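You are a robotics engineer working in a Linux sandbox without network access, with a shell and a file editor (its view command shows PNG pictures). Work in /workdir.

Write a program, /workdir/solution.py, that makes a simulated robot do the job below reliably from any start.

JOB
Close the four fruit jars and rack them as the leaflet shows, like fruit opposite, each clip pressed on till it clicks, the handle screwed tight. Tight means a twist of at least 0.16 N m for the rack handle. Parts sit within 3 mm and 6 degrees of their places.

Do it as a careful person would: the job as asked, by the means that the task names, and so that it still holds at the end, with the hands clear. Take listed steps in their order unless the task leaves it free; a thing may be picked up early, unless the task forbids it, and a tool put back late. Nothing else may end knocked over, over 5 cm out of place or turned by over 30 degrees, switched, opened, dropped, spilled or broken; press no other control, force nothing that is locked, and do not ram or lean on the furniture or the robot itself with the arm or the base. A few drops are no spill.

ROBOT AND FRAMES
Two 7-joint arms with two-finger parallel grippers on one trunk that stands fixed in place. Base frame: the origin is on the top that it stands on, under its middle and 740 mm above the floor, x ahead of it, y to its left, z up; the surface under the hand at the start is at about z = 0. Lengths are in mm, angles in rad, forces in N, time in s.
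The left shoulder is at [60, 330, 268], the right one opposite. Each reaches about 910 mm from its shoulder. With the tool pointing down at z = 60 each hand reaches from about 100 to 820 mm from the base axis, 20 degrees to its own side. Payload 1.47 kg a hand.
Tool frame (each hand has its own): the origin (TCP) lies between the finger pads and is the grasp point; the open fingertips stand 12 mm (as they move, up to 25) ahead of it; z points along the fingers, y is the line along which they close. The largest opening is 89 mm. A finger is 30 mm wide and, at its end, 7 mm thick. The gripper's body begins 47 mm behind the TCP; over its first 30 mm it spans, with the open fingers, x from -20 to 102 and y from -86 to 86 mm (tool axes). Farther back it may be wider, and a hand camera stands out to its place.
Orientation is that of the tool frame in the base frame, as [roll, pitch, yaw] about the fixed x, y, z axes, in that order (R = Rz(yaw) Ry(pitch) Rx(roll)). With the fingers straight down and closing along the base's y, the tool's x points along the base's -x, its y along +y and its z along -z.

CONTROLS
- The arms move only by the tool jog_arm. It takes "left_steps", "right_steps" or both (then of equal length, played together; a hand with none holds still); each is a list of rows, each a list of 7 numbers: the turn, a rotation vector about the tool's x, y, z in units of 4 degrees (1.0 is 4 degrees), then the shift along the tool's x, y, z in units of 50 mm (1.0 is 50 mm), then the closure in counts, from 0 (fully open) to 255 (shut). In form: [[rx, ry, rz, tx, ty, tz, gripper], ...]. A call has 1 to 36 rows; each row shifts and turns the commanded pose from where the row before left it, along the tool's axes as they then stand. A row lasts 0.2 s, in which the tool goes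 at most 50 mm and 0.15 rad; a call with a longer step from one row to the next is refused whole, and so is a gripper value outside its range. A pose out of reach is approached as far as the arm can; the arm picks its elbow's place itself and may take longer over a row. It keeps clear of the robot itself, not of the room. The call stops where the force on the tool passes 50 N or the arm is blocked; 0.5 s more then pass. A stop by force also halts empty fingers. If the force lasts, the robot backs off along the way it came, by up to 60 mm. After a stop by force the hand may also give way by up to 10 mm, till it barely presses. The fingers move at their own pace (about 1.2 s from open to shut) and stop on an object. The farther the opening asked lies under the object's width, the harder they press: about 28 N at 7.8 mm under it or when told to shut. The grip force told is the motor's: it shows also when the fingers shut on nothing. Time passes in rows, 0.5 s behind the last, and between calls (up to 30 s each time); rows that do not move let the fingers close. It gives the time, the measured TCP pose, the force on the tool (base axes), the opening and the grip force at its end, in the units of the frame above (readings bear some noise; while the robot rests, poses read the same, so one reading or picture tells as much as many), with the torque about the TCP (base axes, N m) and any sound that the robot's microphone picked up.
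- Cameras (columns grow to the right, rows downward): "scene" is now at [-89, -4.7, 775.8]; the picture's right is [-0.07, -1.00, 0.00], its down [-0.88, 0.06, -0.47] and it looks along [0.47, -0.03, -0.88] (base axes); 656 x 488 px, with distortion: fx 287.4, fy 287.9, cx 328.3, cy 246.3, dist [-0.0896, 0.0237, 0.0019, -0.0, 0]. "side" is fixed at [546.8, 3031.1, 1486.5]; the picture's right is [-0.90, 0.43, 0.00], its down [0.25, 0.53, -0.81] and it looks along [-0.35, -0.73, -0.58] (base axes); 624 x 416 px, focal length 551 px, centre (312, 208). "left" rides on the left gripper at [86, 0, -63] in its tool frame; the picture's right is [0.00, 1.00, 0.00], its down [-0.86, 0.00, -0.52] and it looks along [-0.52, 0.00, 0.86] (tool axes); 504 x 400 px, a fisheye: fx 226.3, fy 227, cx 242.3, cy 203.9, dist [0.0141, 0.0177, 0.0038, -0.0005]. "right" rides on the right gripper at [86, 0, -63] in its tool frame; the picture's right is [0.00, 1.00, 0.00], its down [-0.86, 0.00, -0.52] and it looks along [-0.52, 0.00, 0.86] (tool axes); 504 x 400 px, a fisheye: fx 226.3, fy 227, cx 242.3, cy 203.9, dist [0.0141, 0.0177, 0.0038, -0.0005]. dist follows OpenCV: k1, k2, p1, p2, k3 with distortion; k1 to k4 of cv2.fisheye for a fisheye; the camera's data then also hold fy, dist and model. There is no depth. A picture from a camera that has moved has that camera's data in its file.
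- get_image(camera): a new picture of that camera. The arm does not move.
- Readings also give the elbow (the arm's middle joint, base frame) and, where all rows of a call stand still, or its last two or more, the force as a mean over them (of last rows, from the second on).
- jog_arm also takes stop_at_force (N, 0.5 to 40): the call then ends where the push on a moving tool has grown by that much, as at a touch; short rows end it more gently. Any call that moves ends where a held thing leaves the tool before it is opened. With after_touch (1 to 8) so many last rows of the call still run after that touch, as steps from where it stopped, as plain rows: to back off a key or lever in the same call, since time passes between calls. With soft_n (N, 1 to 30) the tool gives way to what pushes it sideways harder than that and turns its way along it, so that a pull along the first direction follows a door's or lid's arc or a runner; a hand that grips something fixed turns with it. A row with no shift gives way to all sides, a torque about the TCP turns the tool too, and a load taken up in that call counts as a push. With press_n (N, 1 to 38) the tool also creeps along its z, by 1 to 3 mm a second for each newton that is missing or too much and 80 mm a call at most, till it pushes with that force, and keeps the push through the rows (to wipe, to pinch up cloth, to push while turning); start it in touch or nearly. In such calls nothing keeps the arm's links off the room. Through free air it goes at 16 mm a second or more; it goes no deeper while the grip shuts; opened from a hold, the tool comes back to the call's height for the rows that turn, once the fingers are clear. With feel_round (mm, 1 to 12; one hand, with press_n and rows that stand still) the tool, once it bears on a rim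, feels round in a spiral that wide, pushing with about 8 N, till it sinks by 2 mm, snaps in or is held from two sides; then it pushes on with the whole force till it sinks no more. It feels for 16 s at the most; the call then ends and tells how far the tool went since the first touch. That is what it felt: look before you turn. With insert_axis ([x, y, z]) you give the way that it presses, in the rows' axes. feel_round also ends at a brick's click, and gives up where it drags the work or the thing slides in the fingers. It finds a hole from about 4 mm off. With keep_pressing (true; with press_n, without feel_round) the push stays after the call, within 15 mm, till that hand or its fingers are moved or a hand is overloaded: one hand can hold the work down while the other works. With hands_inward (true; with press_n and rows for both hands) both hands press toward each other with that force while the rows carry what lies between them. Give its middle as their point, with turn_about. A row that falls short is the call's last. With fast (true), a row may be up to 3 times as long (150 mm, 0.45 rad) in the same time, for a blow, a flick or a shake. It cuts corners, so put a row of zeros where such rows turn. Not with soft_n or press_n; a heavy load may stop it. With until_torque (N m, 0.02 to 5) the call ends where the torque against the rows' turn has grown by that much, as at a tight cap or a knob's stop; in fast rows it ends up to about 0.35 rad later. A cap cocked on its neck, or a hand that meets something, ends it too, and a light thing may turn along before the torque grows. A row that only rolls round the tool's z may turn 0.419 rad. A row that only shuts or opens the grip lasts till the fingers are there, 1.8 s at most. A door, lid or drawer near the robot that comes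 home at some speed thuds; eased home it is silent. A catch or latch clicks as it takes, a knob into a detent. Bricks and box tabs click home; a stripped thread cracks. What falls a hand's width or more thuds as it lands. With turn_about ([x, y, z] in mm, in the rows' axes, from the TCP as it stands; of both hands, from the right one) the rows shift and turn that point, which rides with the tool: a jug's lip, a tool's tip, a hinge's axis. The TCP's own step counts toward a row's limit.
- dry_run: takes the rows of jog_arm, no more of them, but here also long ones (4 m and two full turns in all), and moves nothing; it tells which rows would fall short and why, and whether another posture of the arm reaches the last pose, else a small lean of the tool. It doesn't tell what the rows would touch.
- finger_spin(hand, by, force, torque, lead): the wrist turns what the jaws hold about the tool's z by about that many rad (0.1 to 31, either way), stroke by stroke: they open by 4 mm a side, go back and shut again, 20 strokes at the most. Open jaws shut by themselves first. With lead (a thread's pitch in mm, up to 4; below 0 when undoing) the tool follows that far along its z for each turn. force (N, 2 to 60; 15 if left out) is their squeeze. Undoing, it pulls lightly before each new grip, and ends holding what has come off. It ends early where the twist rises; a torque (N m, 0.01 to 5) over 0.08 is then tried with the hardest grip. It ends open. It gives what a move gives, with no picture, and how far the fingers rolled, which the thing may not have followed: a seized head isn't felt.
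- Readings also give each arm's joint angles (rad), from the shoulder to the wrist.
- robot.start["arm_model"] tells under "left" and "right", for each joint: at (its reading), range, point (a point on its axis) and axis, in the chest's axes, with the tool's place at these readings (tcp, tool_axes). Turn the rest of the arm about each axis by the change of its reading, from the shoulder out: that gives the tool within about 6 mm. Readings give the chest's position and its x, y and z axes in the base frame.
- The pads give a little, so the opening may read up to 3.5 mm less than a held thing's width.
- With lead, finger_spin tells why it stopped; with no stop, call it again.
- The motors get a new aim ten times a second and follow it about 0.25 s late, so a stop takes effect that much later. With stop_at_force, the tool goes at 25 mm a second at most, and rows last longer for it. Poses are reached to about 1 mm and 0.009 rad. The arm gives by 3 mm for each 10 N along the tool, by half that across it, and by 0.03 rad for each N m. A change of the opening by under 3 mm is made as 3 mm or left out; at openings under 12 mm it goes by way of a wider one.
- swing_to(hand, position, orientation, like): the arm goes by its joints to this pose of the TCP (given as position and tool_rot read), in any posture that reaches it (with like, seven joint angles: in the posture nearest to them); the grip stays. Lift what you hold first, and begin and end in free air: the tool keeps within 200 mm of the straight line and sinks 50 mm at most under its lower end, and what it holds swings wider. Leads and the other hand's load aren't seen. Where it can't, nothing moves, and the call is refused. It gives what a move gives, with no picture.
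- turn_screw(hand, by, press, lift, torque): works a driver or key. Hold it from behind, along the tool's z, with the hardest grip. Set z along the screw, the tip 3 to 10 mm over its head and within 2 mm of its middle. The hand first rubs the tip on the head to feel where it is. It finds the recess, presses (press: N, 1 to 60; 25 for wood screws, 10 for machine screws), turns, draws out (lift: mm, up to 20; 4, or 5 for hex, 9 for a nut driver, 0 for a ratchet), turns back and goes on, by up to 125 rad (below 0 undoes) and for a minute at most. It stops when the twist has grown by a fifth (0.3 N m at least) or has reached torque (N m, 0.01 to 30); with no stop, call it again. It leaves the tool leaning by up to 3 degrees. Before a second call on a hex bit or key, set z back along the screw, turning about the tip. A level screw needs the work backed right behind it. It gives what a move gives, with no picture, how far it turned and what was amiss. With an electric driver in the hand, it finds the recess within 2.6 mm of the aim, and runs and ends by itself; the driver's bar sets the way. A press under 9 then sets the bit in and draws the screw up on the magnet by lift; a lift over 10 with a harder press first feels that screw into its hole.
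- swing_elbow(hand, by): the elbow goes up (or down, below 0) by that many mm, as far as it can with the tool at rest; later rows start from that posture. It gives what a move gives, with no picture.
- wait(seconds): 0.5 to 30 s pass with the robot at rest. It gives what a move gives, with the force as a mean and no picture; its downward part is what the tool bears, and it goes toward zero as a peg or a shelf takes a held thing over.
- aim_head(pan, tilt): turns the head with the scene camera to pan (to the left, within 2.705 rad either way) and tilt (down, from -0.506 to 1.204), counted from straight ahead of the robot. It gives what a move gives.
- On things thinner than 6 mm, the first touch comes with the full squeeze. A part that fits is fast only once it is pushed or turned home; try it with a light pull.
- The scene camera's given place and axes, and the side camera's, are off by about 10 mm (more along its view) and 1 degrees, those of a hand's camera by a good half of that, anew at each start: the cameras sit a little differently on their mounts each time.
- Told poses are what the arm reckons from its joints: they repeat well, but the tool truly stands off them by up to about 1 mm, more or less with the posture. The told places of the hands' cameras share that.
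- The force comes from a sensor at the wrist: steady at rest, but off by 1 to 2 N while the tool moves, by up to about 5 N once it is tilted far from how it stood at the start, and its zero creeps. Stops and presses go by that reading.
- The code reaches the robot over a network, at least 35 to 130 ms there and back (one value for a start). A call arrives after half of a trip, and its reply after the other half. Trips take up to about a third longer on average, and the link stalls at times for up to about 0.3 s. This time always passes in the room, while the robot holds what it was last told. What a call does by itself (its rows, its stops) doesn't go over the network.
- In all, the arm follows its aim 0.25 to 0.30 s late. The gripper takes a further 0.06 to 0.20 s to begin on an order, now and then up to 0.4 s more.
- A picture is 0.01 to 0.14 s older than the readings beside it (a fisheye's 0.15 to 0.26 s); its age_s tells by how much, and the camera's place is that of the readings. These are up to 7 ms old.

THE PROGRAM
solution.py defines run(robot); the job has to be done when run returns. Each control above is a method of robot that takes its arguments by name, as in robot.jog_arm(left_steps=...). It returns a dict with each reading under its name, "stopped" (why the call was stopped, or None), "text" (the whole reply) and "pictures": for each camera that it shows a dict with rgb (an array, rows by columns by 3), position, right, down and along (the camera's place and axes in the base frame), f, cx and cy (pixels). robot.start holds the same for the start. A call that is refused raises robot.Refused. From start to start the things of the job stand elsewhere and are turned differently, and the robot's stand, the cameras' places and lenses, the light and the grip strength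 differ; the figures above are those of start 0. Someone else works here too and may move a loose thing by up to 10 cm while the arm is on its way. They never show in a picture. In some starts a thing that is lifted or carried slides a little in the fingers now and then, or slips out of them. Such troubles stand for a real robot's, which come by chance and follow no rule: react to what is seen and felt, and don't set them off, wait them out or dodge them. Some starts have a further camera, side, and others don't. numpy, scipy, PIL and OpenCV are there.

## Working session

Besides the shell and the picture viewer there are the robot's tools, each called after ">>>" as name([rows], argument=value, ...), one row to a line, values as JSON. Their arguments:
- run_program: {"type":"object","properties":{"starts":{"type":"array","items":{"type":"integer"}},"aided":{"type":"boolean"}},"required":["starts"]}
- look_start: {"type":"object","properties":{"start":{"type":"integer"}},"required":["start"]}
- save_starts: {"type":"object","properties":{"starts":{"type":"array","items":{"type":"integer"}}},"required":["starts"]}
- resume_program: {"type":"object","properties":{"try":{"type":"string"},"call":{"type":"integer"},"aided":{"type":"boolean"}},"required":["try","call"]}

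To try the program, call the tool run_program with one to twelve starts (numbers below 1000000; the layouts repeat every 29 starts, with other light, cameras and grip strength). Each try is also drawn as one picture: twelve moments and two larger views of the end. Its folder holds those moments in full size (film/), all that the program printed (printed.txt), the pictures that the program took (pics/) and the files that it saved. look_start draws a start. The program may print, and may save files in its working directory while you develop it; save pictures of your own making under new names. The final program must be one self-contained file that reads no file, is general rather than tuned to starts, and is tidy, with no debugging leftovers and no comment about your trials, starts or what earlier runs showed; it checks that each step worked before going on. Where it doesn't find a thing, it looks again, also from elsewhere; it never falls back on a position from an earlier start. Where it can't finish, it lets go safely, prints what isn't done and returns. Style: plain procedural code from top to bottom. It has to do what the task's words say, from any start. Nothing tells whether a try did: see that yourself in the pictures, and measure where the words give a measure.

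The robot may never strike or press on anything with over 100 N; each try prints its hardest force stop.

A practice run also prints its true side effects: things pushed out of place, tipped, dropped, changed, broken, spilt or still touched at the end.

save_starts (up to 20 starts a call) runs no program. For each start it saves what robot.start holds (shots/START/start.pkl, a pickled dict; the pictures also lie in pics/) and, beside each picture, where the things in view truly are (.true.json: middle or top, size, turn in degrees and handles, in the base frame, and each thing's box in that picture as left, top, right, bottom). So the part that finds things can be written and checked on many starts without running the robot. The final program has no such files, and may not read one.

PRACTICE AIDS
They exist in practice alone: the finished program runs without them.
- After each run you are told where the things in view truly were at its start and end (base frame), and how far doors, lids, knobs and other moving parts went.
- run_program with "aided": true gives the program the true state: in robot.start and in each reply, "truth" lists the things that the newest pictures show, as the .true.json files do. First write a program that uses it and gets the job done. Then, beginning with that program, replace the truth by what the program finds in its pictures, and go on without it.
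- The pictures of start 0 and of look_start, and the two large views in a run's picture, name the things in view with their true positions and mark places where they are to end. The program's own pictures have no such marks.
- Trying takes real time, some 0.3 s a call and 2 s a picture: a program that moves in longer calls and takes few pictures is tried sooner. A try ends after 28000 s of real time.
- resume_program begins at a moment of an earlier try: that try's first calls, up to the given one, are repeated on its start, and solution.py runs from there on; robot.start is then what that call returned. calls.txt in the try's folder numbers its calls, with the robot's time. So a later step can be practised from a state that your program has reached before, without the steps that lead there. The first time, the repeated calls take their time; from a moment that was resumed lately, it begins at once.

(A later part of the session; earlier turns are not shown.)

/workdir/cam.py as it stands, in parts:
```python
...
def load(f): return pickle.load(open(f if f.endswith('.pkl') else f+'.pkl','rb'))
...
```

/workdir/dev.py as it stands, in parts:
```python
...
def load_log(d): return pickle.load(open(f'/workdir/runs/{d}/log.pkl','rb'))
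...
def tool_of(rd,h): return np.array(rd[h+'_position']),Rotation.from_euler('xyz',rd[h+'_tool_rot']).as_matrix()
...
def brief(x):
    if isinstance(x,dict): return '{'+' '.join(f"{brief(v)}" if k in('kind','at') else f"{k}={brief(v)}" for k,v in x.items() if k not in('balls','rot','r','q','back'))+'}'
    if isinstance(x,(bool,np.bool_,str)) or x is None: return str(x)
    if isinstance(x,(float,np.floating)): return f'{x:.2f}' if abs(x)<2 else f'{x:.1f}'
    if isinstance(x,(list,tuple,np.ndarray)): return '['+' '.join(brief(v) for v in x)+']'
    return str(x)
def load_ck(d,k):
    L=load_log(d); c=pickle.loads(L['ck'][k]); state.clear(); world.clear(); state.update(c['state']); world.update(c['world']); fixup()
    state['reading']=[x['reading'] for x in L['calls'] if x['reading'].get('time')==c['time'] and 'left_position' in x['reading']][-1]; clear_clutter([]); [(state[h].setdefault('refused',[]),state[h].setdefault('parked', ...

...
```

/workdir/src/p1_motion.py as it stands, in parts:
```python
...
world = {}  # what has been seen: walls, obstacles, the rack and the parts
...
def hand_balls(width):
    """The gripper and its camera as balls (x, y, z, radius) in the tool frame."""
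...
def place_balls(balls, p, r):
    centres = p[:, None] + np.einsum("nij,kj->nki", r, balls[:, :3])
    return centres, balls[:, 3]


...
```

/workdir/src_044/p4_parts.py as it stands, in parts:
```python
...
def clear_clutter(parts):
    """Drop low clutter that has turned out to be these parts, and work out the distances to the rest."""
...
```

```bash
cd /workdir && cat src/p5_survey.py; cat dev.py; cat t87.py; cat sm.sh; ls runs | tail -14
```

```text
# ---------------------------------------------------------------- looking about

def other(hand):
    return HANDS[hand == "left"]


def park(hand):
    """Lean an arm back with its hand high up, turned outward as far as there is room, out of the other's way."""
    rests = np.array([(outward, -1.1, 0, 1.5, 0, 1.6, 0) for outward in (0.9, 0.5, 0.25, 0)])
    roomy = travel_gaps(hand, rests).min(1) > 25
    rest = rests[roomy][0] if roomy.any() else rests[-1]
    p, r, _, _ = forward(hand, rest)
    travel(hand, rest, p[0], r[0])
    state[hand].update(rest=rest, parked=True)


def take_turn(hand):
    """Let this hand be the one that works; the other one rests."""
    if not state[other(hand)]["parked"]:
        park(other(hand))
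    state["working"], state[hand]["parked"] = hand, False


def hand_near(place):
    """The hand to look at a place with: the working one, unless the other is much nearer."""
    hand = state["working"]
    far = {side: apart(place, state[side]["arm"]["points"][0]) for side in HANDS}
    return other(hand) if far[hand] > max(600, far[other(hand)]) and state[other(hand)]["mount"].any() else hand


def about(yaw, spread, cost=0.0):
    return [(yaw + change, cost + abs(change) / 40) for change in range(-spread, spread + 1, 20)]


def look_at(hand, target, distance, yaws, tilts=(10, 0, 20)):
    """A view of the target from about that far, in a list; empty where the arm can't get there."""
    take_turn(hand)
    options = []
    for yaw, yaw_cost in yaws:
        for rank, tilt in enumerate(tilts):
            r = turn(UP, yaw) @ DOWN @ turn((0, 1, 0), tilt)
            options.append({"p": np.array(target) - r @ (distance * SIGHT_LINE + CAMERA_AT), "r": r, "back": 0 * UP,
                            "opening": reading(hand, "grip_width"), "cost": yaw_cost + 0.7 * rank})
    try:
        hover_at(hand, rank_poses(hand, options, extra=11), "a viewpoint")
    except Trouble:
        return []
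    return [take_view(hand)]


def look_round(hand, target, distance):
    """Views of a place from three sides."""
    return [blank_leaflets(view) for yaw in (180, 60, -60)
            for view in look_at(hand, target - 25 * heading(yaw), distance, about(yaw, 40), (10, 0, 20, -20, -35))]


def overview(thorough=False):
    """Views of the bench from above everything on it, each hand taking its own half."""
    far = 130 - world["bench"]["edge"]
    spots = {"left": [(240, 420), (430, 400), (430, 130), (230, 130)],
             "right": [(200, far), (500, far), (430, -130), (230, -130)]}
    if thorough:
        spots["left"] += [(100, 160), (520, 250)]
        spots["right"] += [(100, -160), (60, far), (350, -330), (600, far)]
    views = []
    for hand in HANDS:
        grip(hand, OPEN)
        for x, y in spots[hand]:
            views += look_at(hand, (x, y, 0), 440, about(180, 60) + about(0, 60, 0.5))
    return views


def calibrate(hand):
    """Look at the empty rack from all round, and so learn how the hand's camera sits."""
    rack, views = world["rack"], []
    for yaw, aside, distance, tilts in ((180, 60, 230, (10, 20)), (110, -70, 260, (0, 10)), (30, 0, 200, (20, 10)),
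                                        (-50, 70, 260, (0, 10)), (-120, -50, 220, (20, 10))):
        views += look_at(hand, rack["at"] + aside * heading(yaw + 90), distance, about(yaw, 40), tilts + (-20, -35))
    if not views:
        raise Trouble("the rack is out of this hand's sight")
    found = max((fit_holes(view, (*rack["at"][:2], 0), 45) for view in views[:2]), key=lambda fit: fit[1])[0][:3]
    for _ in range(2):
        state[hand]["mount"], found, misfit = fit_mount(views, found)
    if misfit > 0.6:
        state[hand]["mount"] = np.zeros(6)
        raise Trouble("the views of the rack don't agree")
    rack.update(at=at_height(found, 0), yaw=found[2])
    return views


# ---------------------------------------------------------------- keeping track of the parts

def parts_of(kind):
    return [part for part in world["parts"] if part["kind"] == kind]


def forget(*parts):
    world["parts"] = [known for known in world["parts"] if not any(known is part for part in parts)]


def still_needed(kind):
    return (2 if kind in JARS else 4) - sum(stack.count(kind) for stack in world["rack"]["stacks"])


def in_rack(part):
    return any(apart(part["at"], socket) < 35 and stack for socket, stack in zip(sockets(), world["rack"]["stacks"]))


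def over_rack(part):
    return apart(part["at"], world["rack"]["at"]) < 110


def strays():
    """The loose parts, bar the handle, that lie on the rack or close by a socket; jars come first."""
    return [part for kind in SEATS for part in parts_of(kind)
            if over_rack(part) or any(apart(part["at"], socket) < BY_SOCKET for socket in sockets())]


def loosen(socket):
    """Count the jar in a socket, with what lies on it, as a loose part again, so that it gets lifted out."""
    stack = world["rack"]["stacks"][socket]
    if 0 < len(stack) < len(LAYERS):
        world["parts"].append({"kind": stack[0], "at": sockets()[socket], "top": stack[-1]})
        world["doubtful"].add(socket)
        stack.clear()


def find_rounds(views, kind):
    """The loose round parts of a kind that the views show, the clearest first."""
    found, jars = [], [socket for socket, stack in zip(sockets(), world["rack"]["stacks"]) if stack]
    jars += [part["at"] for part in world["parts"] if "top" in part]
    if jars and kind not in JARS:
        tops = np.concatenate([jar + np.r_[circle(21, 66, 12), [66 * UP]] for jar in jars])
        views = [without(view, np.c_[tops, np.full(len(tops), 13)]) for view in views]
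    for place, _ in spot_round(views, kind)[:9]:
        part = fit_round(views, kind, at_height(place, 0), 8)
        raised = fit_round(views, kind, at_height(place, 15), 8, 9)
        if raised["score"] > part["score"] + (0 if kind == "ring" else 0.1):
            part = raised
        if part["score"] < 0.25 or in_rack(part) or any(apart(part["at"], known["at"]) < 30 for known in found):
            continue
        if kind in JARS or part["score"] > 0.34 or with_tilt(views, part)["score"] > 0.34:
            found.append(part)
    found.sort(key=lambda part: -part["score"])
    if kind in JARS and sum(part["score"] > 0.4 for part in found) < still_needed(kind):
        for jar in [jar for jar in spot_fallen_jars(views) if jar["kind"] == kind][:1]:
            found = [jar] + [part for part in found if apart(part["at"], jar["at"]) > 50]
    return found[:still_needed(kind)]


def take_stock(views):
    """Work out anew from views of the whole bench where the loose parts, bar the clips, and the clutter are."""
    views = [blank_leaflets(view) for view in views]
    forget(*(part for kind in (*MARKS, "handle") for part in parts_of(kind)))
    for kind in MARKS:
        world["parts"] += find_rounds(views, kind)
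    found = [spot_handle(views)] + ([] if parts_of("board") else [fit_board(views, parts_of("ring"))])
    world["parts"] += [part for part in found if part]
    map_clutter(views, 0)
    clear_clutter([world["rack"]])
    for place in spot_blue(views)[:2]:
        if not parts_of("handle"):
            search_near("handle", place)


def see_rack(views, reach):
    """Refit the rack's pose near where it was; tells whether the views show it there."""
    rack = world["rack"]
    plate = rim_score(views, "plate", rack["at"])
    empty = [hole for k, stack in enumerate(rack["stacks"]) if not stack for hole in HOLES[5 * k:5 * k + 5]]
    holes = [hole_score(view, np.array(empty)) for view in views if empty]
    tops = [(k, stack[:3][-1]) for k, stack in enumerate(rack["stacks"]) if stack]
    rims = [(at_height(SOCKETS[k], SEATS[kind])[None], rim_score(views, kind, at_height(sockets()[k], SEATS[kind])))
            for k, kind in tops]

    def score(poses):
        return (plate(poses * (1, 1, 0)) + sum(fit(poses) for fit in holes) * len(empty) / 10 / len(views)
                + sum(fit(laid_out(seat, poses)[:, 0]) for seat, fit in rims) / 4)

    before = np.array([*rack["at"][:2], rack["yaw"]])
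    best, _ = best_fit(score, before, (reach, reach, 2 * reach), (2, 2, 3))
    if plate(best[None] * (1, 1, 0))[0] < 0.2:
        return False
    if np.abs(best - before).max() < 3:
        best = (best + before) / 2
    rack.update(at=at_height(best, 0), yaw=best[2])
    return True


def find_rack(views):
    """Put the rack where these views show it, wherever that is."""
    place = spot_rack(views)
    if place is None:
        raise Trouble("the rack doesn't show")
    world["rack"]["at"] = at_height(place, 0)


def survey():
    """Map the room, find the rack, learn how the cameras sit, and find the parts."""
    views = overview()
    map_room(views)
    find_rack(views)
    map_clutter([blank_leaflets({**view, "colour": view["colour"].copy()}) for view in views], 1)
    among_parts = np.linalg.norm(bench_grid(*CLUTTER_AREA, CELL) - world["rack"]["at"], axis=-1) < 280
    world["heights"][among_parts] = np.minimum(world["heights"][among_parts], HEIGHTS["cherry"] + 10)
    clear_clutter([])
    calibrate("right")
    for _ in range(2):
        try:
            calibrate("left")
            break
        except Trouble as trouble:
            print(f"The left hand's camera isn't set up: {trouble}.")
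            find_rack(look_round("right", world["rack"]["at"], 380))
            calibrate("right")
    map_room(views)
    take_stock(views)
    search_for("clip", False)


def survey_clips(xs, ys, fallen):
    """Look closely at a stretch of the bench for the clips, which hardly show from afar."""
    views = []
    for row, y in enumerate(np.linspace(*ys, int((ys[1] - ys[0]) / 190) + 2)):
        for x in np.linspace(*xs, int((xs[1] - xs[0]) / 200) + 2)[::(-1) ** row]:
            if on_bench(np.array([x, y, 0]), -40):
                views += look_at("right" if y < 150 else "left", (x, y, 0), 230, [(a, 0) for a in range(0, 360, 30)])
    views = [blank_leaflets(view) for view in views]
    note_clips(views, (xs[0] - 170, xs[1] + 170), (ys[0] - 120, ys[1] + 150), fallen)


def note_clips(views, xs, ys, fallen):
    """Add the clips that the views show within these bounds to the known parts."""
    for clip in spot_clips(views, xs, ys, fallen):
        known = [apart(clip_middle(clip), clip_middle(part)) < 30 for part in parts_of("clip")]
        if clip["score"] > 0.32 and not any(known) and len(known) < still_needed("clip"):
            world["parts"].append(clip)
    clear_clutter(parts_of("clip"))


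def search_for(kind, thorough):
    """Look for loose parts of a kind where none is known."""
    if kind != "clip":
        views = overview(thorough)
        if not see_rack(best_views(views, world["rack"]["at"], 3), 10):
            find_rack(views)
        take_stock(views)
        return
    survey_clips((170, 540), (90 - world["bench"]["edge"], -100), thorough)
    if thorough:
        survey_clips((170, 500), (80, 400), True)


def search_near(kind, place):
    """Look round a place for a part that is no longer where it was; tells whether one turned up."""
    known = len(world["parts"])
    views = look_round(hand_near(place), at_height(place, 0), {"clip": 240, "ring": 260, "lid": 260}.get(kind, 330))
    if views and kind == "clip":
        note_clips(views, (place[0] - 170, place[0] + 170), (place[1] - 170, place[1] + 170), True)
    elif views:
        found = [spot_handle(views)] if kind == "handle" else find_rounds(views, kind)
        for part in found:
            if part and apart(part["at"], place) < 250 and all(
                    apart(part["at"], same["at"]) > 30 for same in parts_of(kind)):
                world["parts"].append(with_tilt(views, part))
                clear_clutter([part])
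    for part in world["parts"][known:]:
        part["just found"] = apart(part["at"], place) < 10
    return len(world["parts"]) > known
# offline harness: exec(open('dev.py').read())
import glob,pickle,json,time,os,sys
for _f in sorted(glob.glob('/workdir/src/p*.py')): exec(compile(open(_f).read(),_f,'exec'))
def begin_off(st):
    state.clear(); world.clear(); state.update(robot=None,reading=st)
    for h in HANDS:
        state[h]=dict(arm=load_arm(st,h),load=None,opening=88.8,mount=np.zeros(6),refused=[],parked=True,rest=joints(h)); state[h]['aim']=pose(h)
def truth(s):
    T={}
    for f in glob.glob(f'/workdir/shots/{s%29}/pics/*.true.json'):
        for t in json.load(open(f))['things']: T[(t['name'],tuple(t['centre']))]=t
    return list(T.values())
def start_of(s): return pickle.load(open(f'/workdir/shots/{s}/start.pkl','rb'))
def grid(ims,cols,out='/workdir/v/a.png'):
    ims=[np.dstack([i]*3) if i.ndim==2 else i for i in ims]
    h=max(i.shape[0] for i in ims)+2; w=max(i.shape[1] for i in ims)+2
    M=np.zeros((-(-len(ims)//cols)*h,cols*w,3),np.uint8)
    for k,i in enumerate(ims): M[k//cols*h:k//cols*h+i.shape[0],k%cols*w:k%cols*w+i.shape[1]]=i
    cv2.imwrite(out,M)
def u8(a,lo=0,hi=1): return np.nan_to_num(np.clip((a-lo)/(hi-lo),0,1)*255).astype(np.uint8)
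def label(im,t):
    im=np.ascontiguousarray(im); cv2.putText(im,str(t),(3,13),0,0.45,(0,0,0),3); cv2.putText(im,str(t),(3,13),0,0.45,(0,255,255),1); return im
def top(a): return np.ascontiguousarray(a[::-1,::-1])
def load_log(d): return pickle.load(open(f'/workdir/runs/{d}/log.pkl','rb'))
def load_run(d,final=True,only=None):
    L=load_log(d); st=L['start']
    if 'arm_model' not in st: st={**st,'arm_model':start_of(0)['arm_model']}
    begin_off(st); V=[]
    for h in HANDS:
        if 'arms' in L: state[h]['arm']=L['arms'][h]
        if L.get('wood',{}).get(h) is not None: state[h]['wood']=L['wood'][h]
    for n,e in enumerate(L['log']):
        if only and not only(n,e): continue
        state['reading']=e['reading']
        for h in HANDS: state[h]['mount']=L['mounts'][h] if final else e['mount']
        v=make_view(e['hand'],e['picture']); v.update(n=n,**{k:e.get(k) for k in('tag','reading','truth','load','parts','call')}); V.append(v)
    world.update(L['world']); world.setdefault('margin',1.0); fixup(); return V
def at_view(v):
    state['reading']=v['reading']; state[v['hand']]['load']=v['load']; state['working']=v['hand']
    if v['parts']:
        import copy; world['parts']=copy.deepcopy(v['parts']); world['rack']=world['parts'][0]; fixup()
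NAMES={'cherry':'cherry jar','plum':'yellow plum jar','lid':'glass lid','ring':'rubber ring','clip':'spring clip','rack':'preserving rack'}
def nearest(T,kind,p): 
    return min((t for t in T if t['name']==NAMES[kind]),key=lambda t:np.linalg.norm(np.array(t['centre'])-p))
def tool_of(rd,h): return np.array(rd[h+'_position']),Rotation.from_euler('xyz',rd[h+'_tool_rot']).as_matrix()
def rgbf(v):
    im=v['rgb'][:,:,::-1].astype(np.float32); im[np.isnan(v['colour'][...,0])]=np.nan; return im
def over(v,curves,cen,half=50,sc=4,gain=1.3,img=None):
    u=np.round(project(v,np.array(cen,float))).astype(int); x0,y0=u-half
    M=np.float32([[sc,0,-x0*sc+sc/2-.5],[0,sc,-y0*sc+sc/2-.5]])
    src=v['rgb'][:,:,::-1].copy() if img is None else np.dstack([img]*3)
    im=cv2.warpAffine(src,M,(int(2*half*sc),int(2*half*sc)),flags=cv2.INTER_CUBIC)
    im=np.clip(im*float(gain),0,255).astype(np.uint8)
    cols=[(0,255,255),(255,255,0),(255,0,255),(0,255,0),(0,0,255),(255,100,0)]
    for k,C in enumerate(curves):
        for q in project(v,np.array(C,float)).reshape(-1,2)@M[:,:2].T+M[:,2]: cv2.circle(im,tuple(np.round(q*4).astype(int)),4,cols[k%6],-1,cv2.LINE_AA,2)
    return im
def brief(x):
    if isinstance(x,dict): return '{'+' '.join(f"{brief(v)}" if k in('kind','at') else f"{k}={brief(v)}" for k,v in x.items() if k not in('balls','rot','r','q','back'))+'}'
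    if isinstance(x,(bool,np.bool_,str)) or x is None: return str(x)
    if isinstance(x,(float,np.floating)): return f'{x:.2f}' if abs(x)<2 else f'{x:.1f}'
    if isinstance(x,(list,tuple,np.ndarray)): return '['+' '.join(brief(v) for v in x)+']'
    return str(x)
def load_ck(d,k):
    L=load_log(d); c=pickle.loads(L['ck'][k]); state.clear(); world.clear(); state.update(c['state']); world.update(c['world']); fixup()
    state['reading']=[x['reading'] for x in L['calls'] if x['reading'].get('time')==c['time'] and 'left_position' in x['reading']][-1]; clear_clutter([]); [(state[h].setdefault('refused',[]),state[h].setdefault('parked',h!=state['working'])) for h in HANDS]; world.setdefault('doubtful',set()); world.setdefault('sought',None); world.setdefault('hidden',None); world.setdefault('margin',1.0); return L

def fixup():
    for p in world['parts']:
        if p['kind']=='clip': p.setdefault('way','standing' if p['standing'] else 'lying')
        if p['kind']=='handle' and 'axis' not in p: p['axis']=unit(np.cross(UP,p['stem'])) if not p['standing'] else heading(p.get('yaw',0))
exec(open('dev.py').read())
for d in ('048_start178','048_start184'):
    load_ck(d,1); L=load_log(d); last=None; n=0; C=L['calls']
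    world.update(L['world']); clear_clutter([])
    for i,c in enumerate(C[:-1]):
        if 'left_position' in c['reading']: last=c['reading']
        if c['name']=='dry_run' and 'pick' not in C[i+1]['tag'].split('/')[-3:] and 'aim_at' not in C[i+1]['tag']:
            h=c['hand']; P,R=tool_of(last,h); n+=1
            print(d,last['time'],h,brief(P),'z',brief(R[:,2]),'x',brief(R[:,0]),brief(last[h+'_joint angles']),{k:v for k,v in c['reading'].items()} if n<2 else '')
#!/bin/sh
# summary of a batch: sh sm.sh 036
for d in runs/$1_*; do echo "## ${d#runs/} $(grep -E '^== ' $d/trace.txt | tail -1 | cut -d' ' -f3)s $(grep '^real' $d/trace.txt) $(grep -h 'Not done' $d/printed.txt | head -1)"; grep -E 'RETRY|INJECT|^   !|Error' $d/trace.txt | grep -v ' snap' | sed 's/traced\///; s/; the commanded.*//' | cut -c1-${2:-130} | awk '{k=$0; sub(/^[0-9]+/,"",k); if(k!=p) print; p=k}' | head -${3:-8}; done
046_start152
047_start152
048_start164
048_start165
048_start166
048_start167
048_start168
048_start178
048_start181
048_start183
048_start184
048_start187
048_start189
048_start216
```

```bash
cd /workdir && grep -n "^def " src/p4_parts.py src/p3_room.py src/p2_camera.py; sed -n '/^def lies_on_jar/,/^def /p' src/p4_parts.py; cat log.py
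```

```text
src/p4_parts.py:5:def greenness(view):
src/p4_parts.py:9:def paleness(view):
src/p4_parts.py:13:def lid_green(view):
src/p4_parts.py:17:def cherry_red(view):
src/p4_parts.py:21:def plum_yellow(view):
src/p4_parts.py:25:def ring_orange(view):
src/p4_parts.py:29:def bar_blue(view):
src/p4_parts.py:50:def spot_round(views, kind):
src/p4_parts.py:59:def rim_score(views, kind, centre):
src/p4_parts.py:82:def best_views(views, centre, count):
src/p4_parts.py:89:def fit_round(views, kind, start, reach, rise=0, tilt=(0, 0)):
src/p4_parts.py:97:def with_tilt(views, part):
src/p4_parts.py:113:def fit_jar(views, jar, reach):
src/p4_parts.py:121:def lies_on_jar(views, kind, at):
src/p4_parts.py:130:def arches(radius, xs, span):
src/p4_parts.py:136:def fit_fallen_jar(views, start, reach, spread):
src/p4_parts.py:157:def spot_fallen_jars(views):
src/p4_parts.py:173:def edge_field(views, grid):
src/p4_parts.py:189:def strokes(corners, z, mirrored=True):
src/p4_parts.py:210:def stroke_score(views, model, centre, reach, step, lift=0):
src/p4_parts.py:229:def spot_strokes(views, model, grid, yaws):
src/p4_parts.py:251:def fit_clip(views, start, way, reach, lift=0):
src/p4_parts.py:261:def clip_middle(clip):
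src/p4_parts.py:265:def spot_clips(views, xs, ys, fallen):
src/p4_parts.py:283:def fit_board(views, rings):
src/p4_parts.py:298:def blue_blob(view, near, reach):
src/p4_parts.py:313:def spot_blue(views):
src/p4_parts.py:324:def spot_handle(views):
src/p4_parts.py:333:def fit_stem(views, bar, yaw, spread):
src/p4_parts.py:358:def fit_handle(views, near):
src/p4_parts.py:388:def posts_of(part):
src/p4_parts.py:411:def solids_of(part):
src/p4_parts.py:420:def floor_under(points):
src/p4_parts.py:429:def bare_wood(view):
src/p4_parts.py:439:def map_clutter(views, slack):
src/p4_parts.py:471:def clear_clutter(parts):
src/p3_room.py:5:def find_edge(views, outward, offsets, stretch):
src/p3_room.py:22:def find_leaflets(views, normal, foot, start):
src/p3_room.py:34:def map_room(views):
src/p3_room.py:50:def on_bench(points, margin=0.0):
src/p3_room.py:61:def blank_leaflets(view):
src/p3_room.py:76:def mosaic(views, image_of, grid):
src/p3_room.py:81:def peaks(score, grid, least, spacing):
src/p3_room.py:88:def disc_mean(image, step, inner, outer):
src/p3_room.py:98:def greyness(view):
src/p3_room.py:103:def hole_darkness(view):
src/p3_room.py:110:def spot_rack(views):
src/p3_room.py:118:def hole_score(view, holes):
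src/p3_room.py:126:def fit_holes(view, start, spread):
src/p3_room.py:131:def sockets():
src/p3_room.py:136:def hole_pixels(view, rack):
src/p3_room.py:156:def fit_mount(views, rack):
src/p2_camera.py:5:def camera_pose(view, offset=None):
src/p2_camera.py:11:def project(view, points, offset=None):
src/p2_camera.py:21:def pixel_rays(view):
src/p2_camera.py:32:def covered(view, centres, radii):
src/p2_camera.py:44:def without(view, balls):
src/p2_camera.py:51:def make_view(hand, picture):
src/p2_camera.py:77:def near_blue(view):
src/p2_camera.py:82:def arms_cover(looking):
src/p2_camera.py:99:def finger_cover(width):
src/p2_camera.py:111:def wood_colour(view):
src/p2_camera.py:121:def take_view(hand):
src/p2_camera.py:125:def sample(view, points, image=None):
src/p2_camera.py:134:def bench_grid(xs, ys, step, z=0.0):
src/p2_camera.py:139:def ramp(values, zero, one):
src/p2_camera.py:143:def mean_seen(values, axis=-1, least=0.4):
src/p2_camera.py:149:def best_fit(score, start, reach, step, rounds=3):
src/p2_camera.py:161:def laid_out(points, poses):
src/p2_camera.py:169:def circle(radius, z, count=48):
def lies_on_jar(views, kind, at):
    """Whether the views show a ring or a lid on the jar whose seat is at."""
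    if kind == "ring":
        return fit_round(views, kind, at, 6)["score"] > 0.4
    middle = at + np.concatenate([circle(radius, 6, 12) for radius in (4, 9, 13)])
    green = np.concatenate([sample(view, middle, greenness(view)) for view in views])
    return (green > 0.7).sum() > 0.4 * np.isfinite(green).sum()


def arches(radius, xs, span):


# ================= dev only
import pickle as _pk, time as _tm, inspect as _in, os as _os, copy as _cp
_LOG=[]; _CALLS=[]; _CK=[]; _REF=[]
def _tag(): return '/'.join([f.function for f in _in.stack()[2:14] if f.function not in('w','run','<module>','persist','assemble','advance','_run_code','run_path','_run_module_code','_run_module_as_main')][::-1])
_mk=make_view
def make_view(hand,picture):
    v=_mk(hand,picture); v['n']=len(_LOG)
    _LOG.append(dict(hand=hand,picture=picture,reading={k:x for k,x in state['reading'].items() if k not in('pictures','text','truth')},mount=state[hand]['mount'].copy(),
        tag=_tag(),truth=state.get('truth'),load=_cp.deepcopy(state[hand]['load']),parts=_cp.deepcopy(world.get('parts')),call=len(_CALLS)))
    return v
_cmd=command
def command(name,**a):
    try: r=_cmd(name,**a)
    except Trouble as e:
        _REF.append(dict(name=name,args=a,tag=_tag(),reading={k:x for k,x in state['reading'].items() if k not in('pictures','text','truth')},text=str(e))); raise
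    if name=='swing_to' and np.abs(joints(a['hand'])-a['like']).max()>0.1: print('   ~',r.get('time'),a['hand'],np.round(a['like'],2).tolist(),np.round(joints(a['hand']),2).tolist(),file=_OUT)
    if 'truth' in r: state['truth']=r['truth']
    h=state['working']
    _CALLS.append(dict(name=name,args=a if name=="swing_to" else None,text=r["text"] if "out of reach" in r["text"] else None,tag=_tag(),hand=h,reading={k:x for k,x in r.items() if k not in('pictures','text','truth')},truth=r.get('truth'),load=_cp.deepcopy(state[h]['load']) if h else None))
    if r.get('heard') or (r.get('stopped') and 'changed by as much' not in r['stopped']): print('   !',r.get('time'),_CALLS[-1]['tag'],r.get('heard'),(r.get('stopped') or '')[:110],file=_OUT)
    return r
def _b(x): return str(x).replace("'",'').replace('kind: ','').replace('at: ','').replace(',','').replace('score: ','s').replace('standing: ','')
def _r(x):
    if isinstance(x,dict): return {k:_r(v) for k,v in x.items() if k in('kind','at','yaw','way','score','cost','tilt','top','gap','opening','size')}
    if isinstance(x,np.ndarray): return np.round(x,1).tolist()
    if isinstance(x,(float,np.floating)): return round(float(x),2)
    if isinstance(x,(list,tuple)): return [_r(v) for v in x[:3]]
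    return x
def _wrap(name,text):
    f=globals()[name]
    def w(*a,**k):
        t=_tm.process_time()
        try: out=f(*a,**k)
        except (Trouble,Missing) as e: print(f"{state['reading']['time']:.0f}",name,'TROUBLE',e,file=_OUT); raise
        print(f"{state['reading']['time']:.0f} v{len(_LOG)}",name,_b(text(a,out)),f'[{_tm.process_time()-t:.1f}s]',file=_OUT,flush=True); return out
    globals()[name]=w
_OUT=open('trace.txt','w')
_wrap('see_again',lambda a,o:(_r(a[1]),'->',_r(o)))
_wrap('plan_pick',lambda a,o:(a[0]['kind'],a[2],o and (o[0],_r(o[1][0]),'tilt',round(np.degrees(np.arccos(-o[1][0]['r'][2,2]))))))
_wrap('see_rack',lambda a,o:(o,_r(world['rack'])))
_wrap('touch_down',lambda a,o:(_r(a[1]),'high',_r(o)))
_wrap('fit_board',lambda a,o:_r(o))
_wrap('lies_on_jar',lambda a,o:(a[1],o,_r(fit_round(a[0],a[1],a[2],6)['at']-a[2])))
_wrap('inspect',lambda a,o:(a[0],world['rack']['stacks'][a[0]]))
_wrap('search_near',lambda a,o:(_r(a[1]),[_r(p) for p in parts_of(a[0])]))
_wrap('make_room',lambda a,o:_r(a[0]))
_wrap('spin',lambda a,o:(_r(a[1]),o,'Mz',reading(a[0],'moment')[2],'z',_r(pose(a[0])[0][2]),'F',reading(a[0],'force')))
_wrap('pick',lambda a,o:(_r(state[a[0]]['load']),reading(a[0],'grip_width')))
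_wrap('calibrate',lambda a,o:(a[0],len(o),np.round(state[a[0]]['mount'],3).tolist(),_r(world['rack'])))
_wrap('take_stock',lambda a,o:[_r(p) for p in world['parts']])
_wrap('note_clips',lambda a,o:[_r(p) for p in parts_of('clip')])
_wrap('press_home',lambda a,o:(max(c['reading'][a[0]+'_force'][2] for c in _CALLS[-3:]),_r(pose(a[0])[0])))
_wrap('screw_down',lambda a,o:(_r(o),reading(a[0],'moment')))
_INJ=INJECTED; _DONE=set(); _ct=carry_to; _RND=np.random.default_rng(_os.getpid())
def carry_to(hand,places,what,*a):
    n=_ct(hand,places,what,*a); L=state[hand]['load']; k='jar' if L['kind'] in JARS else L['kind']
    key=(k,sum(len(s) for s in world['rack']['stacks']))
    if what=='the rack' and k in _INJ and key not in _DONE and _RND.random()<_INJ[k]:
        _DONE.add(key); print(f"{state['reading']['time']:.0f} v{len(_LOG)} INJECT",key,_r(places[n][0]),file=_OUT)
        shift(hand,np.array([*_RND.normal(0,2,2),0])); grip(hand,min(OPEN,L['size']+10)); command('wait',seconds=1); lose_load(hand)
    return n
_pi=pick; _N2={}
def pick(hand,part,grips):
    _pi(hand,part,grips); L=state[hand]['load']; k=('jar' if L['kind'] in JARS else L['kind'])+'2'
    if k in _INJ and _N2.get(k,0)<_INJ[k][1] and _RND.random()<_INJ[k][0]:
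        _N2[k]=_N2.get(k,0)+1; p,r=state[hand]['aim']
        try: glide(hand,p+UP*_RND.uniform(0,110),r@turn(unit(_RND.normal(0,1,3)),_RND.uniform(0,20)))
        except Trouble: pass
        print(f"{state['reading']['time']:.0f} v{len(_LOG)} INJECT",(k,_N2[k]),_r(pose(hand)[0]),file=_OUT)
        grip(hand,min(OPEN,L['size']+10)); command('wait',seconds=1); lose_load(hand)
_ps=persist
def persist(step,*a):
    _CK.append(_pk.dumps(dict(time=state['reading']['time'],step=(step.__name__,a),state={k:({j:y for j,y in x.items() if j!='rays'} if k in HANDS else x) for k,x in state.items() if k not in('robot','reading','truth')},world={k:x for k,x in world.items() if k!='clutter'})))
    print(f"== ck{len(_CK)-1} {state['reading']['time']}",step.__name__,[len(x) for x in world['rack']['stacks']],file=_OUT,flush=True)
    def traced(*b):
        try: return step(*b)
        except (Trouble,Missing) as e: print(f"{state['reading']['time']:.0f} RETRY",e,file=_OUT,flush=True); raise
        except Exception:
            import traceback; print('RETRY CRASH',traceback.format_exc()[-900:],file=_OUT,flush=True); raise
    return _ps(traced)
_run=run
def run(robot):
    t=_tm.time()
    try:
        if robot.start['time']>1:
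            d,k=open('/workdir/resume.txt').read().split(); c=_pk.loads(_pk.load(open(f'/workdir/runs/{d}/log.pkl','rb'))['ck'][int(k)])
            state.update(c['state'],robot=robot,reading=robot.start); world.update(c['world']); [p.setdefault('way','standing' if p['standing'] else 'lying') for p in parts_of('clip')]; clear_clutter([]); [(state[h].setdefault('refused',[]),state[h].setdefault('parked',h!=state['working'])) for h in HANDS]; world.setdefault('doubtful',set()); world.setdefault('sought',None); world.setdefault('hidden',None); world.setdefault('margin',1.0); finish() if 'finish' in globals() else (assemble(),persist(stand_down))
        else: _run(robot)
    finally:
        print('real',round(_tm.time()-t),'cpu',round(_tm.process_time()),file=_OUT,flush=True)
        _pk.dump(dict(start={k:x for k,x in robot.start.items() if k!='pictures'},log=_LOG,calls=_CALLS,refused=_REF,ck=_CK,mounts={h:state[h]['mount'] for h in HANDS},arms={h:state[h]['arm'] for h in HANDS},wood={h:state[h].get('wood') for h in HANDS},world=world),open('log.pkl','wb'))
```

```bash
cd /workdir && grep -n "handle" runs/048_start178/trace.txt | cut -c1-230 | head -40; echo; python t87.py | cut -c1-420 | head -24
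```

```text
8:110 v20 take_stock [{rack [353.9 -206.4 0.0] yaw: 4.86} {cherry [153.2 -208.8 0.0] tilt: [0.0 0.0] s0.62} {cherry [166.1 20.7 0.0] tilt: [0.0 0.0] s0.62} {plum [136.3 237.2 0.0] tilt: [0.0 0.0] s0.62} {plum [291.4 -24.1 0.0] til
142:934 v77 plan_pick (handle True (right {size: 10 opening: 22 cost: 4.36} tilt 54)) [2.8s]
143:946 v78 see_again ({handle [169.4 -370.9 13.2] s0.35} -> {handle [169.4 -370.9 13.2] s0.35}) [0.0s]
146:946 v78 plan_pick (handle True (right {size: 10 opening: 22 cost: 6.88} tilt 52)) [3.6s]
147:957 v79 see_again ({handle [169.4 -370.9 13.2] s0.35} -> {handle [169.4 -370.9 13.2] s0.35}) [0.0s]
150:957 v79 plan_pick (handle True (right {size: 10 opening: 22 cost: 7.92} tilt 47)) [7.5s]
154:974 v80 see_again ({handle [169.4 -370.9 13.2] s0.35} -> {handle [169.4 -370.9 13.2] s0.35}) [0.0s]
157:974 v80 plan_pick (handle True (right {size: 10 opening: 22 cost: 10.41} tilt 63)) [7.7s]
158:985 v81 see_again ({handle [169.4 -370.9 13.2] s0.35} -> {handle [169.4 -370.9 13.2] s0.35}) [0.0s]
161:985 v81 plan_pick (handle True (right {size: 10 opening: 22 cost: 10.45} tilt 63)) [6.8s]
162:999 v82 see_again ({handle [169.4 -370.9 13.2] s0.35} -> {handle [169.4 -370.9 13.2] s0.35}) [0.0s]
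165:999 v82 plan_pick (handle True (right {size: 10 opening: 22 cost: 12.92} tilt 47)) [5.1s]
167:1013 v83 see_again ({handle [169.4 -370.9 13.2] s0.35} -> {handle [169.4 -370.9 13.2] s0.35}) [0.0s]
170:1013 v83 plan_pick (handle True (right {size: 10 opening: 22 cost: 13.94} tilt 52)) [5.5s]
175:1028 v84 see_again ({handle [169.4 -370.9 13.2] s0.35} -> {handle [169.4 -370.9 13.2] s0.35}) [0.0s]
178:1028 v84 plan_pick (handle True (right {size: 10 opening: 22 cost: 17.2} tilt 63)) [4.2s]
179:1034 v85 see_again ({handle [169.4 -370.9 13.2] s0.35} -> {handle [169.4 -370.9 13.2] s0.35}) [0.0s]
182:1034 v85 plan_pick (handle True (right {size: 10 opening: 22 cost: 17.52} tilt 33)) [2.5s]
183:1040 v86 see_again ({handle [169.4 -370.9 13.2] s0.35} -> {handle [169.4 -370.9 13.2] s0.35}) [0.0s]
186:1040 v86 plan_pick (handle True None) [2.4s]
187:1040 v86 plan_pick (handle False (right {size: 10 opening: 22 cost: 13.53} tilt 63)) [6.0s]
188:1055 v87 see_again ({handle [169.4 -370.9 13.2] s0.35} -> {handle [169.4 -370.9 13.2] s0.35}) [0.0s]
191:1055 v87 plan_pick (handle True None) [2.5s]
192:1055 v87 plan_pick (handle False (right {size: 10 opening: 22 cost: 13.86} tilt 42)) [4.8s]
193:1066 v88 see_again ({handle [169.4 -370.9 13.2] s0.35} -> {handle [169.4 -370.9 13.2] s0.35}) [0.0s]
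196:1066 v88 plan_pick (handle True None) [2.3s]
197:1066 v88 plan_pick (handle False (right {size: 10 opening: 22 cost: 16.29} tilt 42)) [2.9s]
198:1073 v89 see_again ({handle [169.4 -370.9 13.2] s0.35} -> {handle [169.4 -370.9 13.2] s0.35}) [0.0s]
201:1073 v89 plan_pick (handle True None) [2.0s]
202:1073 v89 plan_pick (handle False None) [1.9s]
203:1073 make_room TROUBLE no hand can take the handle
204:1073 RETRY no hand can take the handle
205:1073 v89 plan_pick (handle True (right {size: 10 opening: 22 cost: 13.38} tilt 63)) [3.1s]
206:1084 v90 see_again ({handle [169.4 -370.9 13.2] s0.35} -> {handle [169.4 -370.9 13.2] s0.35}) [0.0s]

048_start178 1084.2 right [242.1 -369.5 82.6] z [-0.82 0.35 -0.46] x [-0.04 0.76 0.65] [-0.30 0.32 -0.01 2.3 0.08 1.58 -2.3] {'stopped': None, 'right hand would fall short': "row 9 (row 9: the arm would meet the robot's body; short by 10.0 mm and 0.0 rad; no clear posture reaches the last pose from here; it does with the tool turned by [-0.017, 0.192, 0.175] rad about the base axes)"}
048_start184 1247.0 right [220.2 -375.8 66.9] z [-0.52 0.77 -0.37] x [-0.21 0.31 0.93] [-1.74 0.67 0.99 2.4 -0.11 1.48 -2.6] {'stopped': None, 'right hand would fall short': "row 6, 7, 8, 9 (row 6: the arm would meet the robot's body; short by 5.0 mm and 0.0 rad; no clear posture reaches the last pose from here)"}
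```

```bash
cd /workdir && sed -n 142,260p runs/048_start178/trace.txt | grep -v see_again | cut -c1-150 | grep -v "plan_pick" | head -50; cat > t88.py <<'E'
exec(open('dev.py').read())
# all dry runs over logged runs: gap of gripper/arm balls to bases at the goal, and whether refused
import glob
d='048_start178'
load_ck(d,1); L=load_log(d); C=L['calls']; last=None
world.update(L['world']); clear_clutter([])
for i,c in enumerate(C[:-1]):
    if 'left_position' in c['reading']: last=c['reading']
    if c['name']=='dry_run' and last['time']>930:
        h=c['hand']; P,R=tool_of(last,h)
        print(last['time'],h,brief(P),'z',brief(R[:,2]),'x',brief(R[:,0]),'w',last[h+'_grip_width'],[v[:90] for k,v in c['reading'].items() if v])
E
python t88.py
```

```text
946 pick TROUBLE the arm would fall short
946 RETRY the arm would fall short
957 pick TROUBLE the arm would fall short
957 RETRY the arm would fall short
   ~ 967.7 right [-0.38, -0.03, 0.07, 2.47, 0.08, 1.57, 0.27] [-0.28, -0.03, -0.03, 2.47, 0.08, 1.57, 0.27]
   ~ 971.4 right [-0.65, -0.08, 0.03, 2.53, 0.13, 1.52, -1.55] [-0.55, -0.08, -0.08, 2.53, 0.13, 1.52, -1.54]
   ~ 973.6 right [-0.71, -0.07, 0.0, 2.61, 0.16, 1.41, -2.71] [-0.55, -0.07, -0.16, 2.62, 0.16, 1.41, -2.7]
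974 pick TROUBLE the arm would fall short
974 RETRY the arm would fall short
985 pick TROUBLE the arm would fall short
985 RETRY the arm would fall short
999 pick TROUBLE the arm would fall short
999 RETRY the arm would fall short
   ~ 1013.1 right [-0.71, -0.07, 0.0, 2.61, 0.16, 1.41, -2.71] [-0.57, -0.06, -0.14, 2.61, 0.16, 1.41, -2.7]
1013 pick TROUBLE the arm would fall short
1013 RETRY the arm would fall short
   ~ 1022.3 right [-0.39, -0.05, -0.13, 2.58, 0.11, 1.47, -1.5] [-0.49, -0.06, -0.03, 2.58, 0.11, 1.47, -1.5]
   ~ 1024.6 right [-0.21, -0.05, -0.12, 2.54, 0.06, 1.53, -0.3] [-0.42, -0.05, 0.08, 2.54, 0.07, 1.53, -0.31]
   ~ 1026.8 right [-0.03, -0.04, -0.11, 2.51, 0.02, 1.59, 0.9] [-0.33, -0.04, 0.19, 2.51, 0.02, 1.59, 0.89]
   ~ 1027.9 right [-0.09, 0.04, 0.0, 2.5, 0.06, 1.51, 0.93] [-0.3, 0.04, 0.21, 2.51, 0.06, 1.51, 0.93]
1028 pick TROUBLE the arm would fall short
1028 RETRY the arm would fall short
1034 pick TROUBLE the arm would fall short
1034 RETRY the arm would fall short
1040 pick TROUBLE the arm would fall short
1040 RETRY the arm would fall short
1055 pick TROUBLE the arm would fall short
1055 RETRY the arm would fall short
1066 pick TROUBLE the arm would fall short
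1066 RETRY the arm would fall short
1073 pick TROUBLE the arm would fall short
1073 RETRY the arm would fall short
1073 make_room TROUBLE no hand can take the handle
1073 RETRY no hand can take the handle
1084 pick TROUBLE the arm would fall short
1084 RETRY the arm would fall short
== ck19 1084.2 stand_down [4, 4, 4, 4]
== ck20 1084.2 recover [4, 4, 4, 4]
real 1614 cpu 140
945.5 right [224.5 -383.3 95.6] z [-0.65 0.48 -0.59] x [-0.08 0.73 0.68] w 88.5 ["row 7, 8, 9 (row 7: the arm would meet the robot's body; short by 7.0 mm and 0.0 rad; no c"]
957.0 right [232.7 -330.8 108.0] z [-0.78 0.14 -0.61] x [0.25 -0.83 -0.50] w 88.5 ["row 8, 9 (row 8: the arm would meet the robot's body; short by 10.0 mm and 0.0 rad; no cle"]
973.6 right [208.5 -407.5 100.6] z [-0.44 0.59 -0.68] x [-0.14 0.70 0.70] w 88.5 ["row 7, 8, 9 (row 7: the arm would meet the robot's body; short by 7.0 mm and 0.0 rad; no c"]
984.6 right [241.9 -368.9 82.6] z [-0.82 0.34 -0.46] x [-0.05 0.76 0.64] w 88.5 ["row 9 (row 9: the arm would meet the robot's body; short by 10.0 mm and 0.0 rad; no clear "]
999.0 right [231.1 -324.7 111.7] z [-0.82 0.34 -0.46] x [0.04 -0.77 -0.64] w 88.5 ["row 8, 9 (row 8: the arm would meet the robot's body; short by 6.0 mm and 0.0 rad; no clea"]
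1013.1 right [208.7 -407.7 100.7] z [-0.44 0.59 -0.67] x [-0.14 0.70 0.70] w 88.5 ["row 7, 8, 9 (row 7: the arm would meet the robot's body; short by 7.0 mm and 0.0 rad; no c"]
1027.9 right [232.9 -331.0 108.3] z [-0.78 0.13 -0.61] x [0.25 -0.82 -0.50] w 88.5 ["row 8, 9 (row 8: the arm would meet the robot's body; short by 10.0 mm and 0.0 rad; no cle"]
1034.3 right [231.6 -325.2 112.8] z [-0.82 0.34 -0.46] x [0.04 -0.76 -0.64] w 88.5 ["row 8, 9 (row 8: the arm would meet the robot's body; short by 6.0 mm and 0.0 rad; no clea"]
1040.3 right [202.3 -386.5 117.7] z [-0.39 0.39 -0.84] x [0.25 -0.83 -0.50] w 88.5 ["row 6, 7, 8, 9 (row 6: the arm would meet the robot's body; short by 10.0 mm and 0.0 rad; "]
1054.8 right [228.1 -323.8 110.3] z [-0.82 0.34 -0.46] x [-0.05 0.76 0.65] w 88.5 ["row 8, 9 (row 8: the arm would meet the robot's body; short by 10.0 mm and 0.0 rad; no cle"]
1065.8 right [227.9 -328.8 105.4] z [-0.65 -0.16 -0.75] x [-0.50 0.82 0.26] w 88.5 ["row 8, 9 (row 8: the arm would meet the robot's body; short by 10.0 mm and 0.0 rad; no cle"]
1073.2 right [219.1 -301.5 121.7] z [-0.64 -0.16 -0.75] x [-0.50 0.82 0.26] w 88.5 ["row 7, 8, 9 (row 7: the arm would meet the robot's body; short by 5.0 mm and 0.0 rad; no c"]
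1084.2 right [242.1 -369.5 82.6] z [-0.82 0.35 -0.46] x [-0.04 0.76 0.65] w 88.5 ["row 9 (row 9: the arm would meet the robot's body; short by 10.0 mm and 0.0 rad; no clear "]
```

```bash
cd /workdir && cat > t89.py <<'E'
exec(open('dev.py').read())
import glob,re
rows=[]
for f in sorted(glob.glob('runs/04[1-8]_*/log.pkl'))+sorted(glob.glob('runs/03[6-8]_*/log.pkl')):
    d=f.split('/')[1]
    try: L=load_log(d)
    except Exception as e: continue
    C=L['calls']; last=None
    for i,c in enumerate(C[:-1]):
        if 'left_position' in c['reading']: last=c['reading']
        if c['name']=='dry_run' and last:
            h=c['hand']; P,R=tool_of(last,h)
            txt=' '.join(str(v) for k,v in c['reading'].items() if v)
            rows.append(dict(d=d,t=last['time'],h=h,P=P,R=R,w=last[h+'_grip_width'],txt=txt,q=last[h+'_joint angles'],nxt=C[i+1]['tag']))
pickle.dump(rows,open('dry.pkl','wb'))
print(len(rows))
E
time python t89.py
```

```text
2011
real	0m24.413s
user	0m15.028s
sys	0m3.706s
```

```bash
cd /workdir && cat > t90.py <<'E'
exec(open('dev.py').read())
import re
rows=pickle.load(open('dry.pkl','rb'))
load_ck('048_start178',1)
out=[]
for x in rows:
    P,R,h=x['P'],x['R'],x['h']
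    m=re.search(r'row (\d+):',x['txt'])
    body="body" in x['txt']
    depth=87 if not m else 87*(int(m.group(1))-0.5)/9
    p=P+depth*R[:,2]
    res=[]
    for w in (x['w'],22):
        c,r=place_balls(hand_balls(w),p[None],R[None]); c=c[0]
        base=np.array([60,330 if h=='left' else -330])
        g=np.hypot(*(c[:,:2]-base).T)-r
        res+= [g.min(), c[g.argmin(),2]]
    if x['txt'] or res[0]<115: out.append((res[0],x['d'],x['t'],h,x['w'],brief(p),brief(res),x['txt'][:60]))
for o in sorted(out)[:90]: print(*o[1:])
E
python t90.py | cut -c1-190
```

```text
036_start37 361.0 left 76.0 [64.2 217.1 59.0] [71.2 57.1 83.1 50.9] row 9 (row 9: the arm would meet the robot's body; short by 
048_start178 1054.8 right 88.5 [168.8 -299.0 76.8] [71.3 102.2 82.8 69.0] row 8, 9 (row 8: the arm would meet the robot's body; short 
036_start37 352.2 left 76.0 [63.7 216.2 58.6] [71.8 56.7 81.0 169.7] row 9 (row 9: the arm would meet the robot's body; short by 
036_start37 369.2 left 76.0 [66.1 215.9 58.9] [73.0 57.1 84.3 50.9] row 9 (row 9: the arm would meet the robot's body; short by 
048_start178 999.0 right 88.5 [171.6 -300.0 78.4] [74.1 104.2 85.2 70.8] row 8, 9 (row 8: the arm would meet the robot's body; short 
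048_start178 1034.3 right 88.5 [172.4 -300.3 79.2] [74.7 104.7 86.0 71.4] row 8, 9 (row 8: the arm would meet the robot's body; short 
048_start178 957.0 right 88.5 [176.1 -320.9 63.8] [76.1 93.6 85.9 65.5] row 8, 9 (row 8: the arm would meet the robot's body; short 
048_start178 1027.9 right 88.5 [176.4 -321.3 64.0] [76.4 93.7 86.0 65.7] row 8, 9 (row 8: the arm would meet the robot's body; short 
048_start178 1073.2 right 88.5 [178.6 -311.4 74.7] [76.5 100.8 88.8 71.0] row 7, 8, 9 (row 7: the arm would meet the robot's body; sho
037_start69 1124.6 right 88.8 [89.8 -205.8 27.3] [79.3 26.0 100.0 80.9] 
043_start149 684.4 right 78.0 [174.6 -273.3 35.0] [79.7 33.1 100.7 26.2] row 8, 9 (row 8: the arm would meet the robot's body; short 
048_start178 984.6 right 88.5 [174.4 -341.1 44.9] [80.4 77.5 84.8 51.3] row 9 (row 9: the arm would meet the robot's body; short by 
048_start178 1084.2 right 88.5 [174.8 -341.1 45.0] [80.6 77.7 85.2 51.5] row 9 (row 9: the arm would meet the robot's body; short by 
048_start178 1040.3 right 88.5 [181.7 -365.8 73.3] [81.2 82.7 97.1 64.7] row 6, 7, 8, 9 (row 6: the arm would meet the robot's body; 
048_start178 973.6 right 88.5 [180.8 -370.4 58.1] [83.4 71.1 96.8 55.0] row 7, 8, 9 (row 7: the arm would meet the robot's body; sho
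048_start178 1013.1 right 88.5 [180.9 -370.5 58.4] [83.5 71.5 96.9 55.5] row 7, 8, 9 (row 7: the arm would meet the robot's body; sho
048_start178 1065.8 right 88.5 [181.0 -340.2 51.3] [83.6 77.5 90.5 47.7] row 8, 9 (row 8: the arm would meet the robot's body; short 
038_start33 754.0 right 78.1 [175.8 -267.5 43.3] [83.6 41.2 104.3 34.4] row 7, 8, 9 (row 7: the arm would meet the robot's body; sho
043_start149 1061.9 right 88.8 [174.1 -414.8 26.2] [83.9 88.3 84.3 99.4] 
048_start178 945.5 right 88.5 [183.6 -353.2 58.6] [84.6 82.1 95.1 60.2] row 7, 8, 9 (row 7: the arm would meet the robot's body; sho
037_start78 1051.2 right 88.8 [211.7 -386.0 27.4] [85.6 84.7 100.6 84.8] 
048_start184 1234.3 right 75.9 [192.1 -335.9 47.2] [86.5 52.7 103.2 49.7] row 6, 7, 8, 9 (row 6: the arm would meet the robot's body; 
048_start184 1244.4 right 75.9 [192.2 -335.9 47.4] [86.6 52.9 103.3 49.9] row 6, 7, 8, 9 (row 6: the arm would meet the robot's body; 
048_start184 1247.0 right 75.9 [192.6 -334.9 47.1] [86.8 52.6 103.7 49.6] row 6, 7, 8, 9 (row 6: the arm would meet the robot's body; 
048_start184 1236.8 right 75.9 [192.7 -335.1 47.2] [86.9 52.7 103.8 49.7] row 6, 7, 8, 9 (row 6: the arm would meet the robot's body; 
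048_start184 1239.3 right 75.9 [192.7 -335.2 47.2] [86.9 52.7 103.8 49.7] row 6, 7, 8, 9 (row 6: the arm would meet the robot's body; 
048_start184 1241.8 right 75.9 [192.7 -335.2 47.2] [86.9 52.7 103.8 49.7] row 6, 7, 8, 9 (row 6: the arm would meet the robot's body; 
048_start184 1232.1 right 75.9 [193.5 -335.5 47.3] [87.8 52.8 104.6 49.8] row 6, 7, 8, 9 (row 6: the arm would meet the robot's body; 
043_start146 538.3 left 76.0 [174.1 347.4 26.0] [97.3 20.7 90.3 13.5] 
038_start77 624.2 right 26.4 [55.9 -457.0 27.8] [97.5 15.4 98.6 15.3] 
036_start32 1044.8 right 77.5 [135.9 -456.5 23.8] [97.7 77.8 106.4 77.7] 
038_start32 856.5 right 78.0 [135.8 -455.0 23.9] [97.8 19.1 108.6 77.7] 
037_start77 589.4 right 26.4 [57.4 -457.9 28.8] [98.4 16.5 99.4 16.4] 
048_start164 663.7 right 26.4 [57.0 -458.7 28.1] [99.2 15.7 100.2 15.6] 
038_start30 542.0 left 76.0 [175.9 345.5 26.4] [99.6 21.3 92.0 14.0] 
036_start46 448.8 left 75.6 [176.0 342.8 26.2] [100.0 20.8 92.1 13.8] 
041_start117 446.9 left 75.8 [176.8 346.0 26.6] [100.3 21.3 93.0 14.1] 
037_start70 920.2 right 77.7 [106.7 -450.4 24.5] [101.6 19.7 101.7 12.1] 
036_start57 500.8 left 76.4 [175.5 335.0 26.0] [102.4 20.9 92.2 13.5] 
043_start144 570.1 left 76.5 [176.7 337.2 26.4] [102.8 21.4 93.0 14.1] 
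041_start115 715.2 left 76.0 [176.2 332.3 26.2] [103.9 21.0 93.2 13.8] 
038_start33 1173.7 right 88.9 [183.9 -414.1 29.9] [105.7 47.1 121.1 108.3] 
038_start36 979.0 left 28.3 [161.4 199.6 52.6] [106.3 164.5 106.3 164.5] 
043_start149 977.1 right 88.3 [185.1 -414.2 29.7] [107.3 46.1 120.4 108.1] 
036_start32 1088.8 right 26.4 [110.5 -462.3 28.0] [113.1 15.7 113.8 15.6] 
036_start37 172.0 right 76.0 [62.8 217.9 58.8] [454.5 78.5 454.5 78.5] row 9 (row 9: the arm would meet the robot's body; short by 
037_start70 249.5 left 76.0 [172.0 -302.2 70.9] [573.2 130.8 585.1 130.8] row 8, 9 (row 8: the arm would meet the robot's body; short 
```

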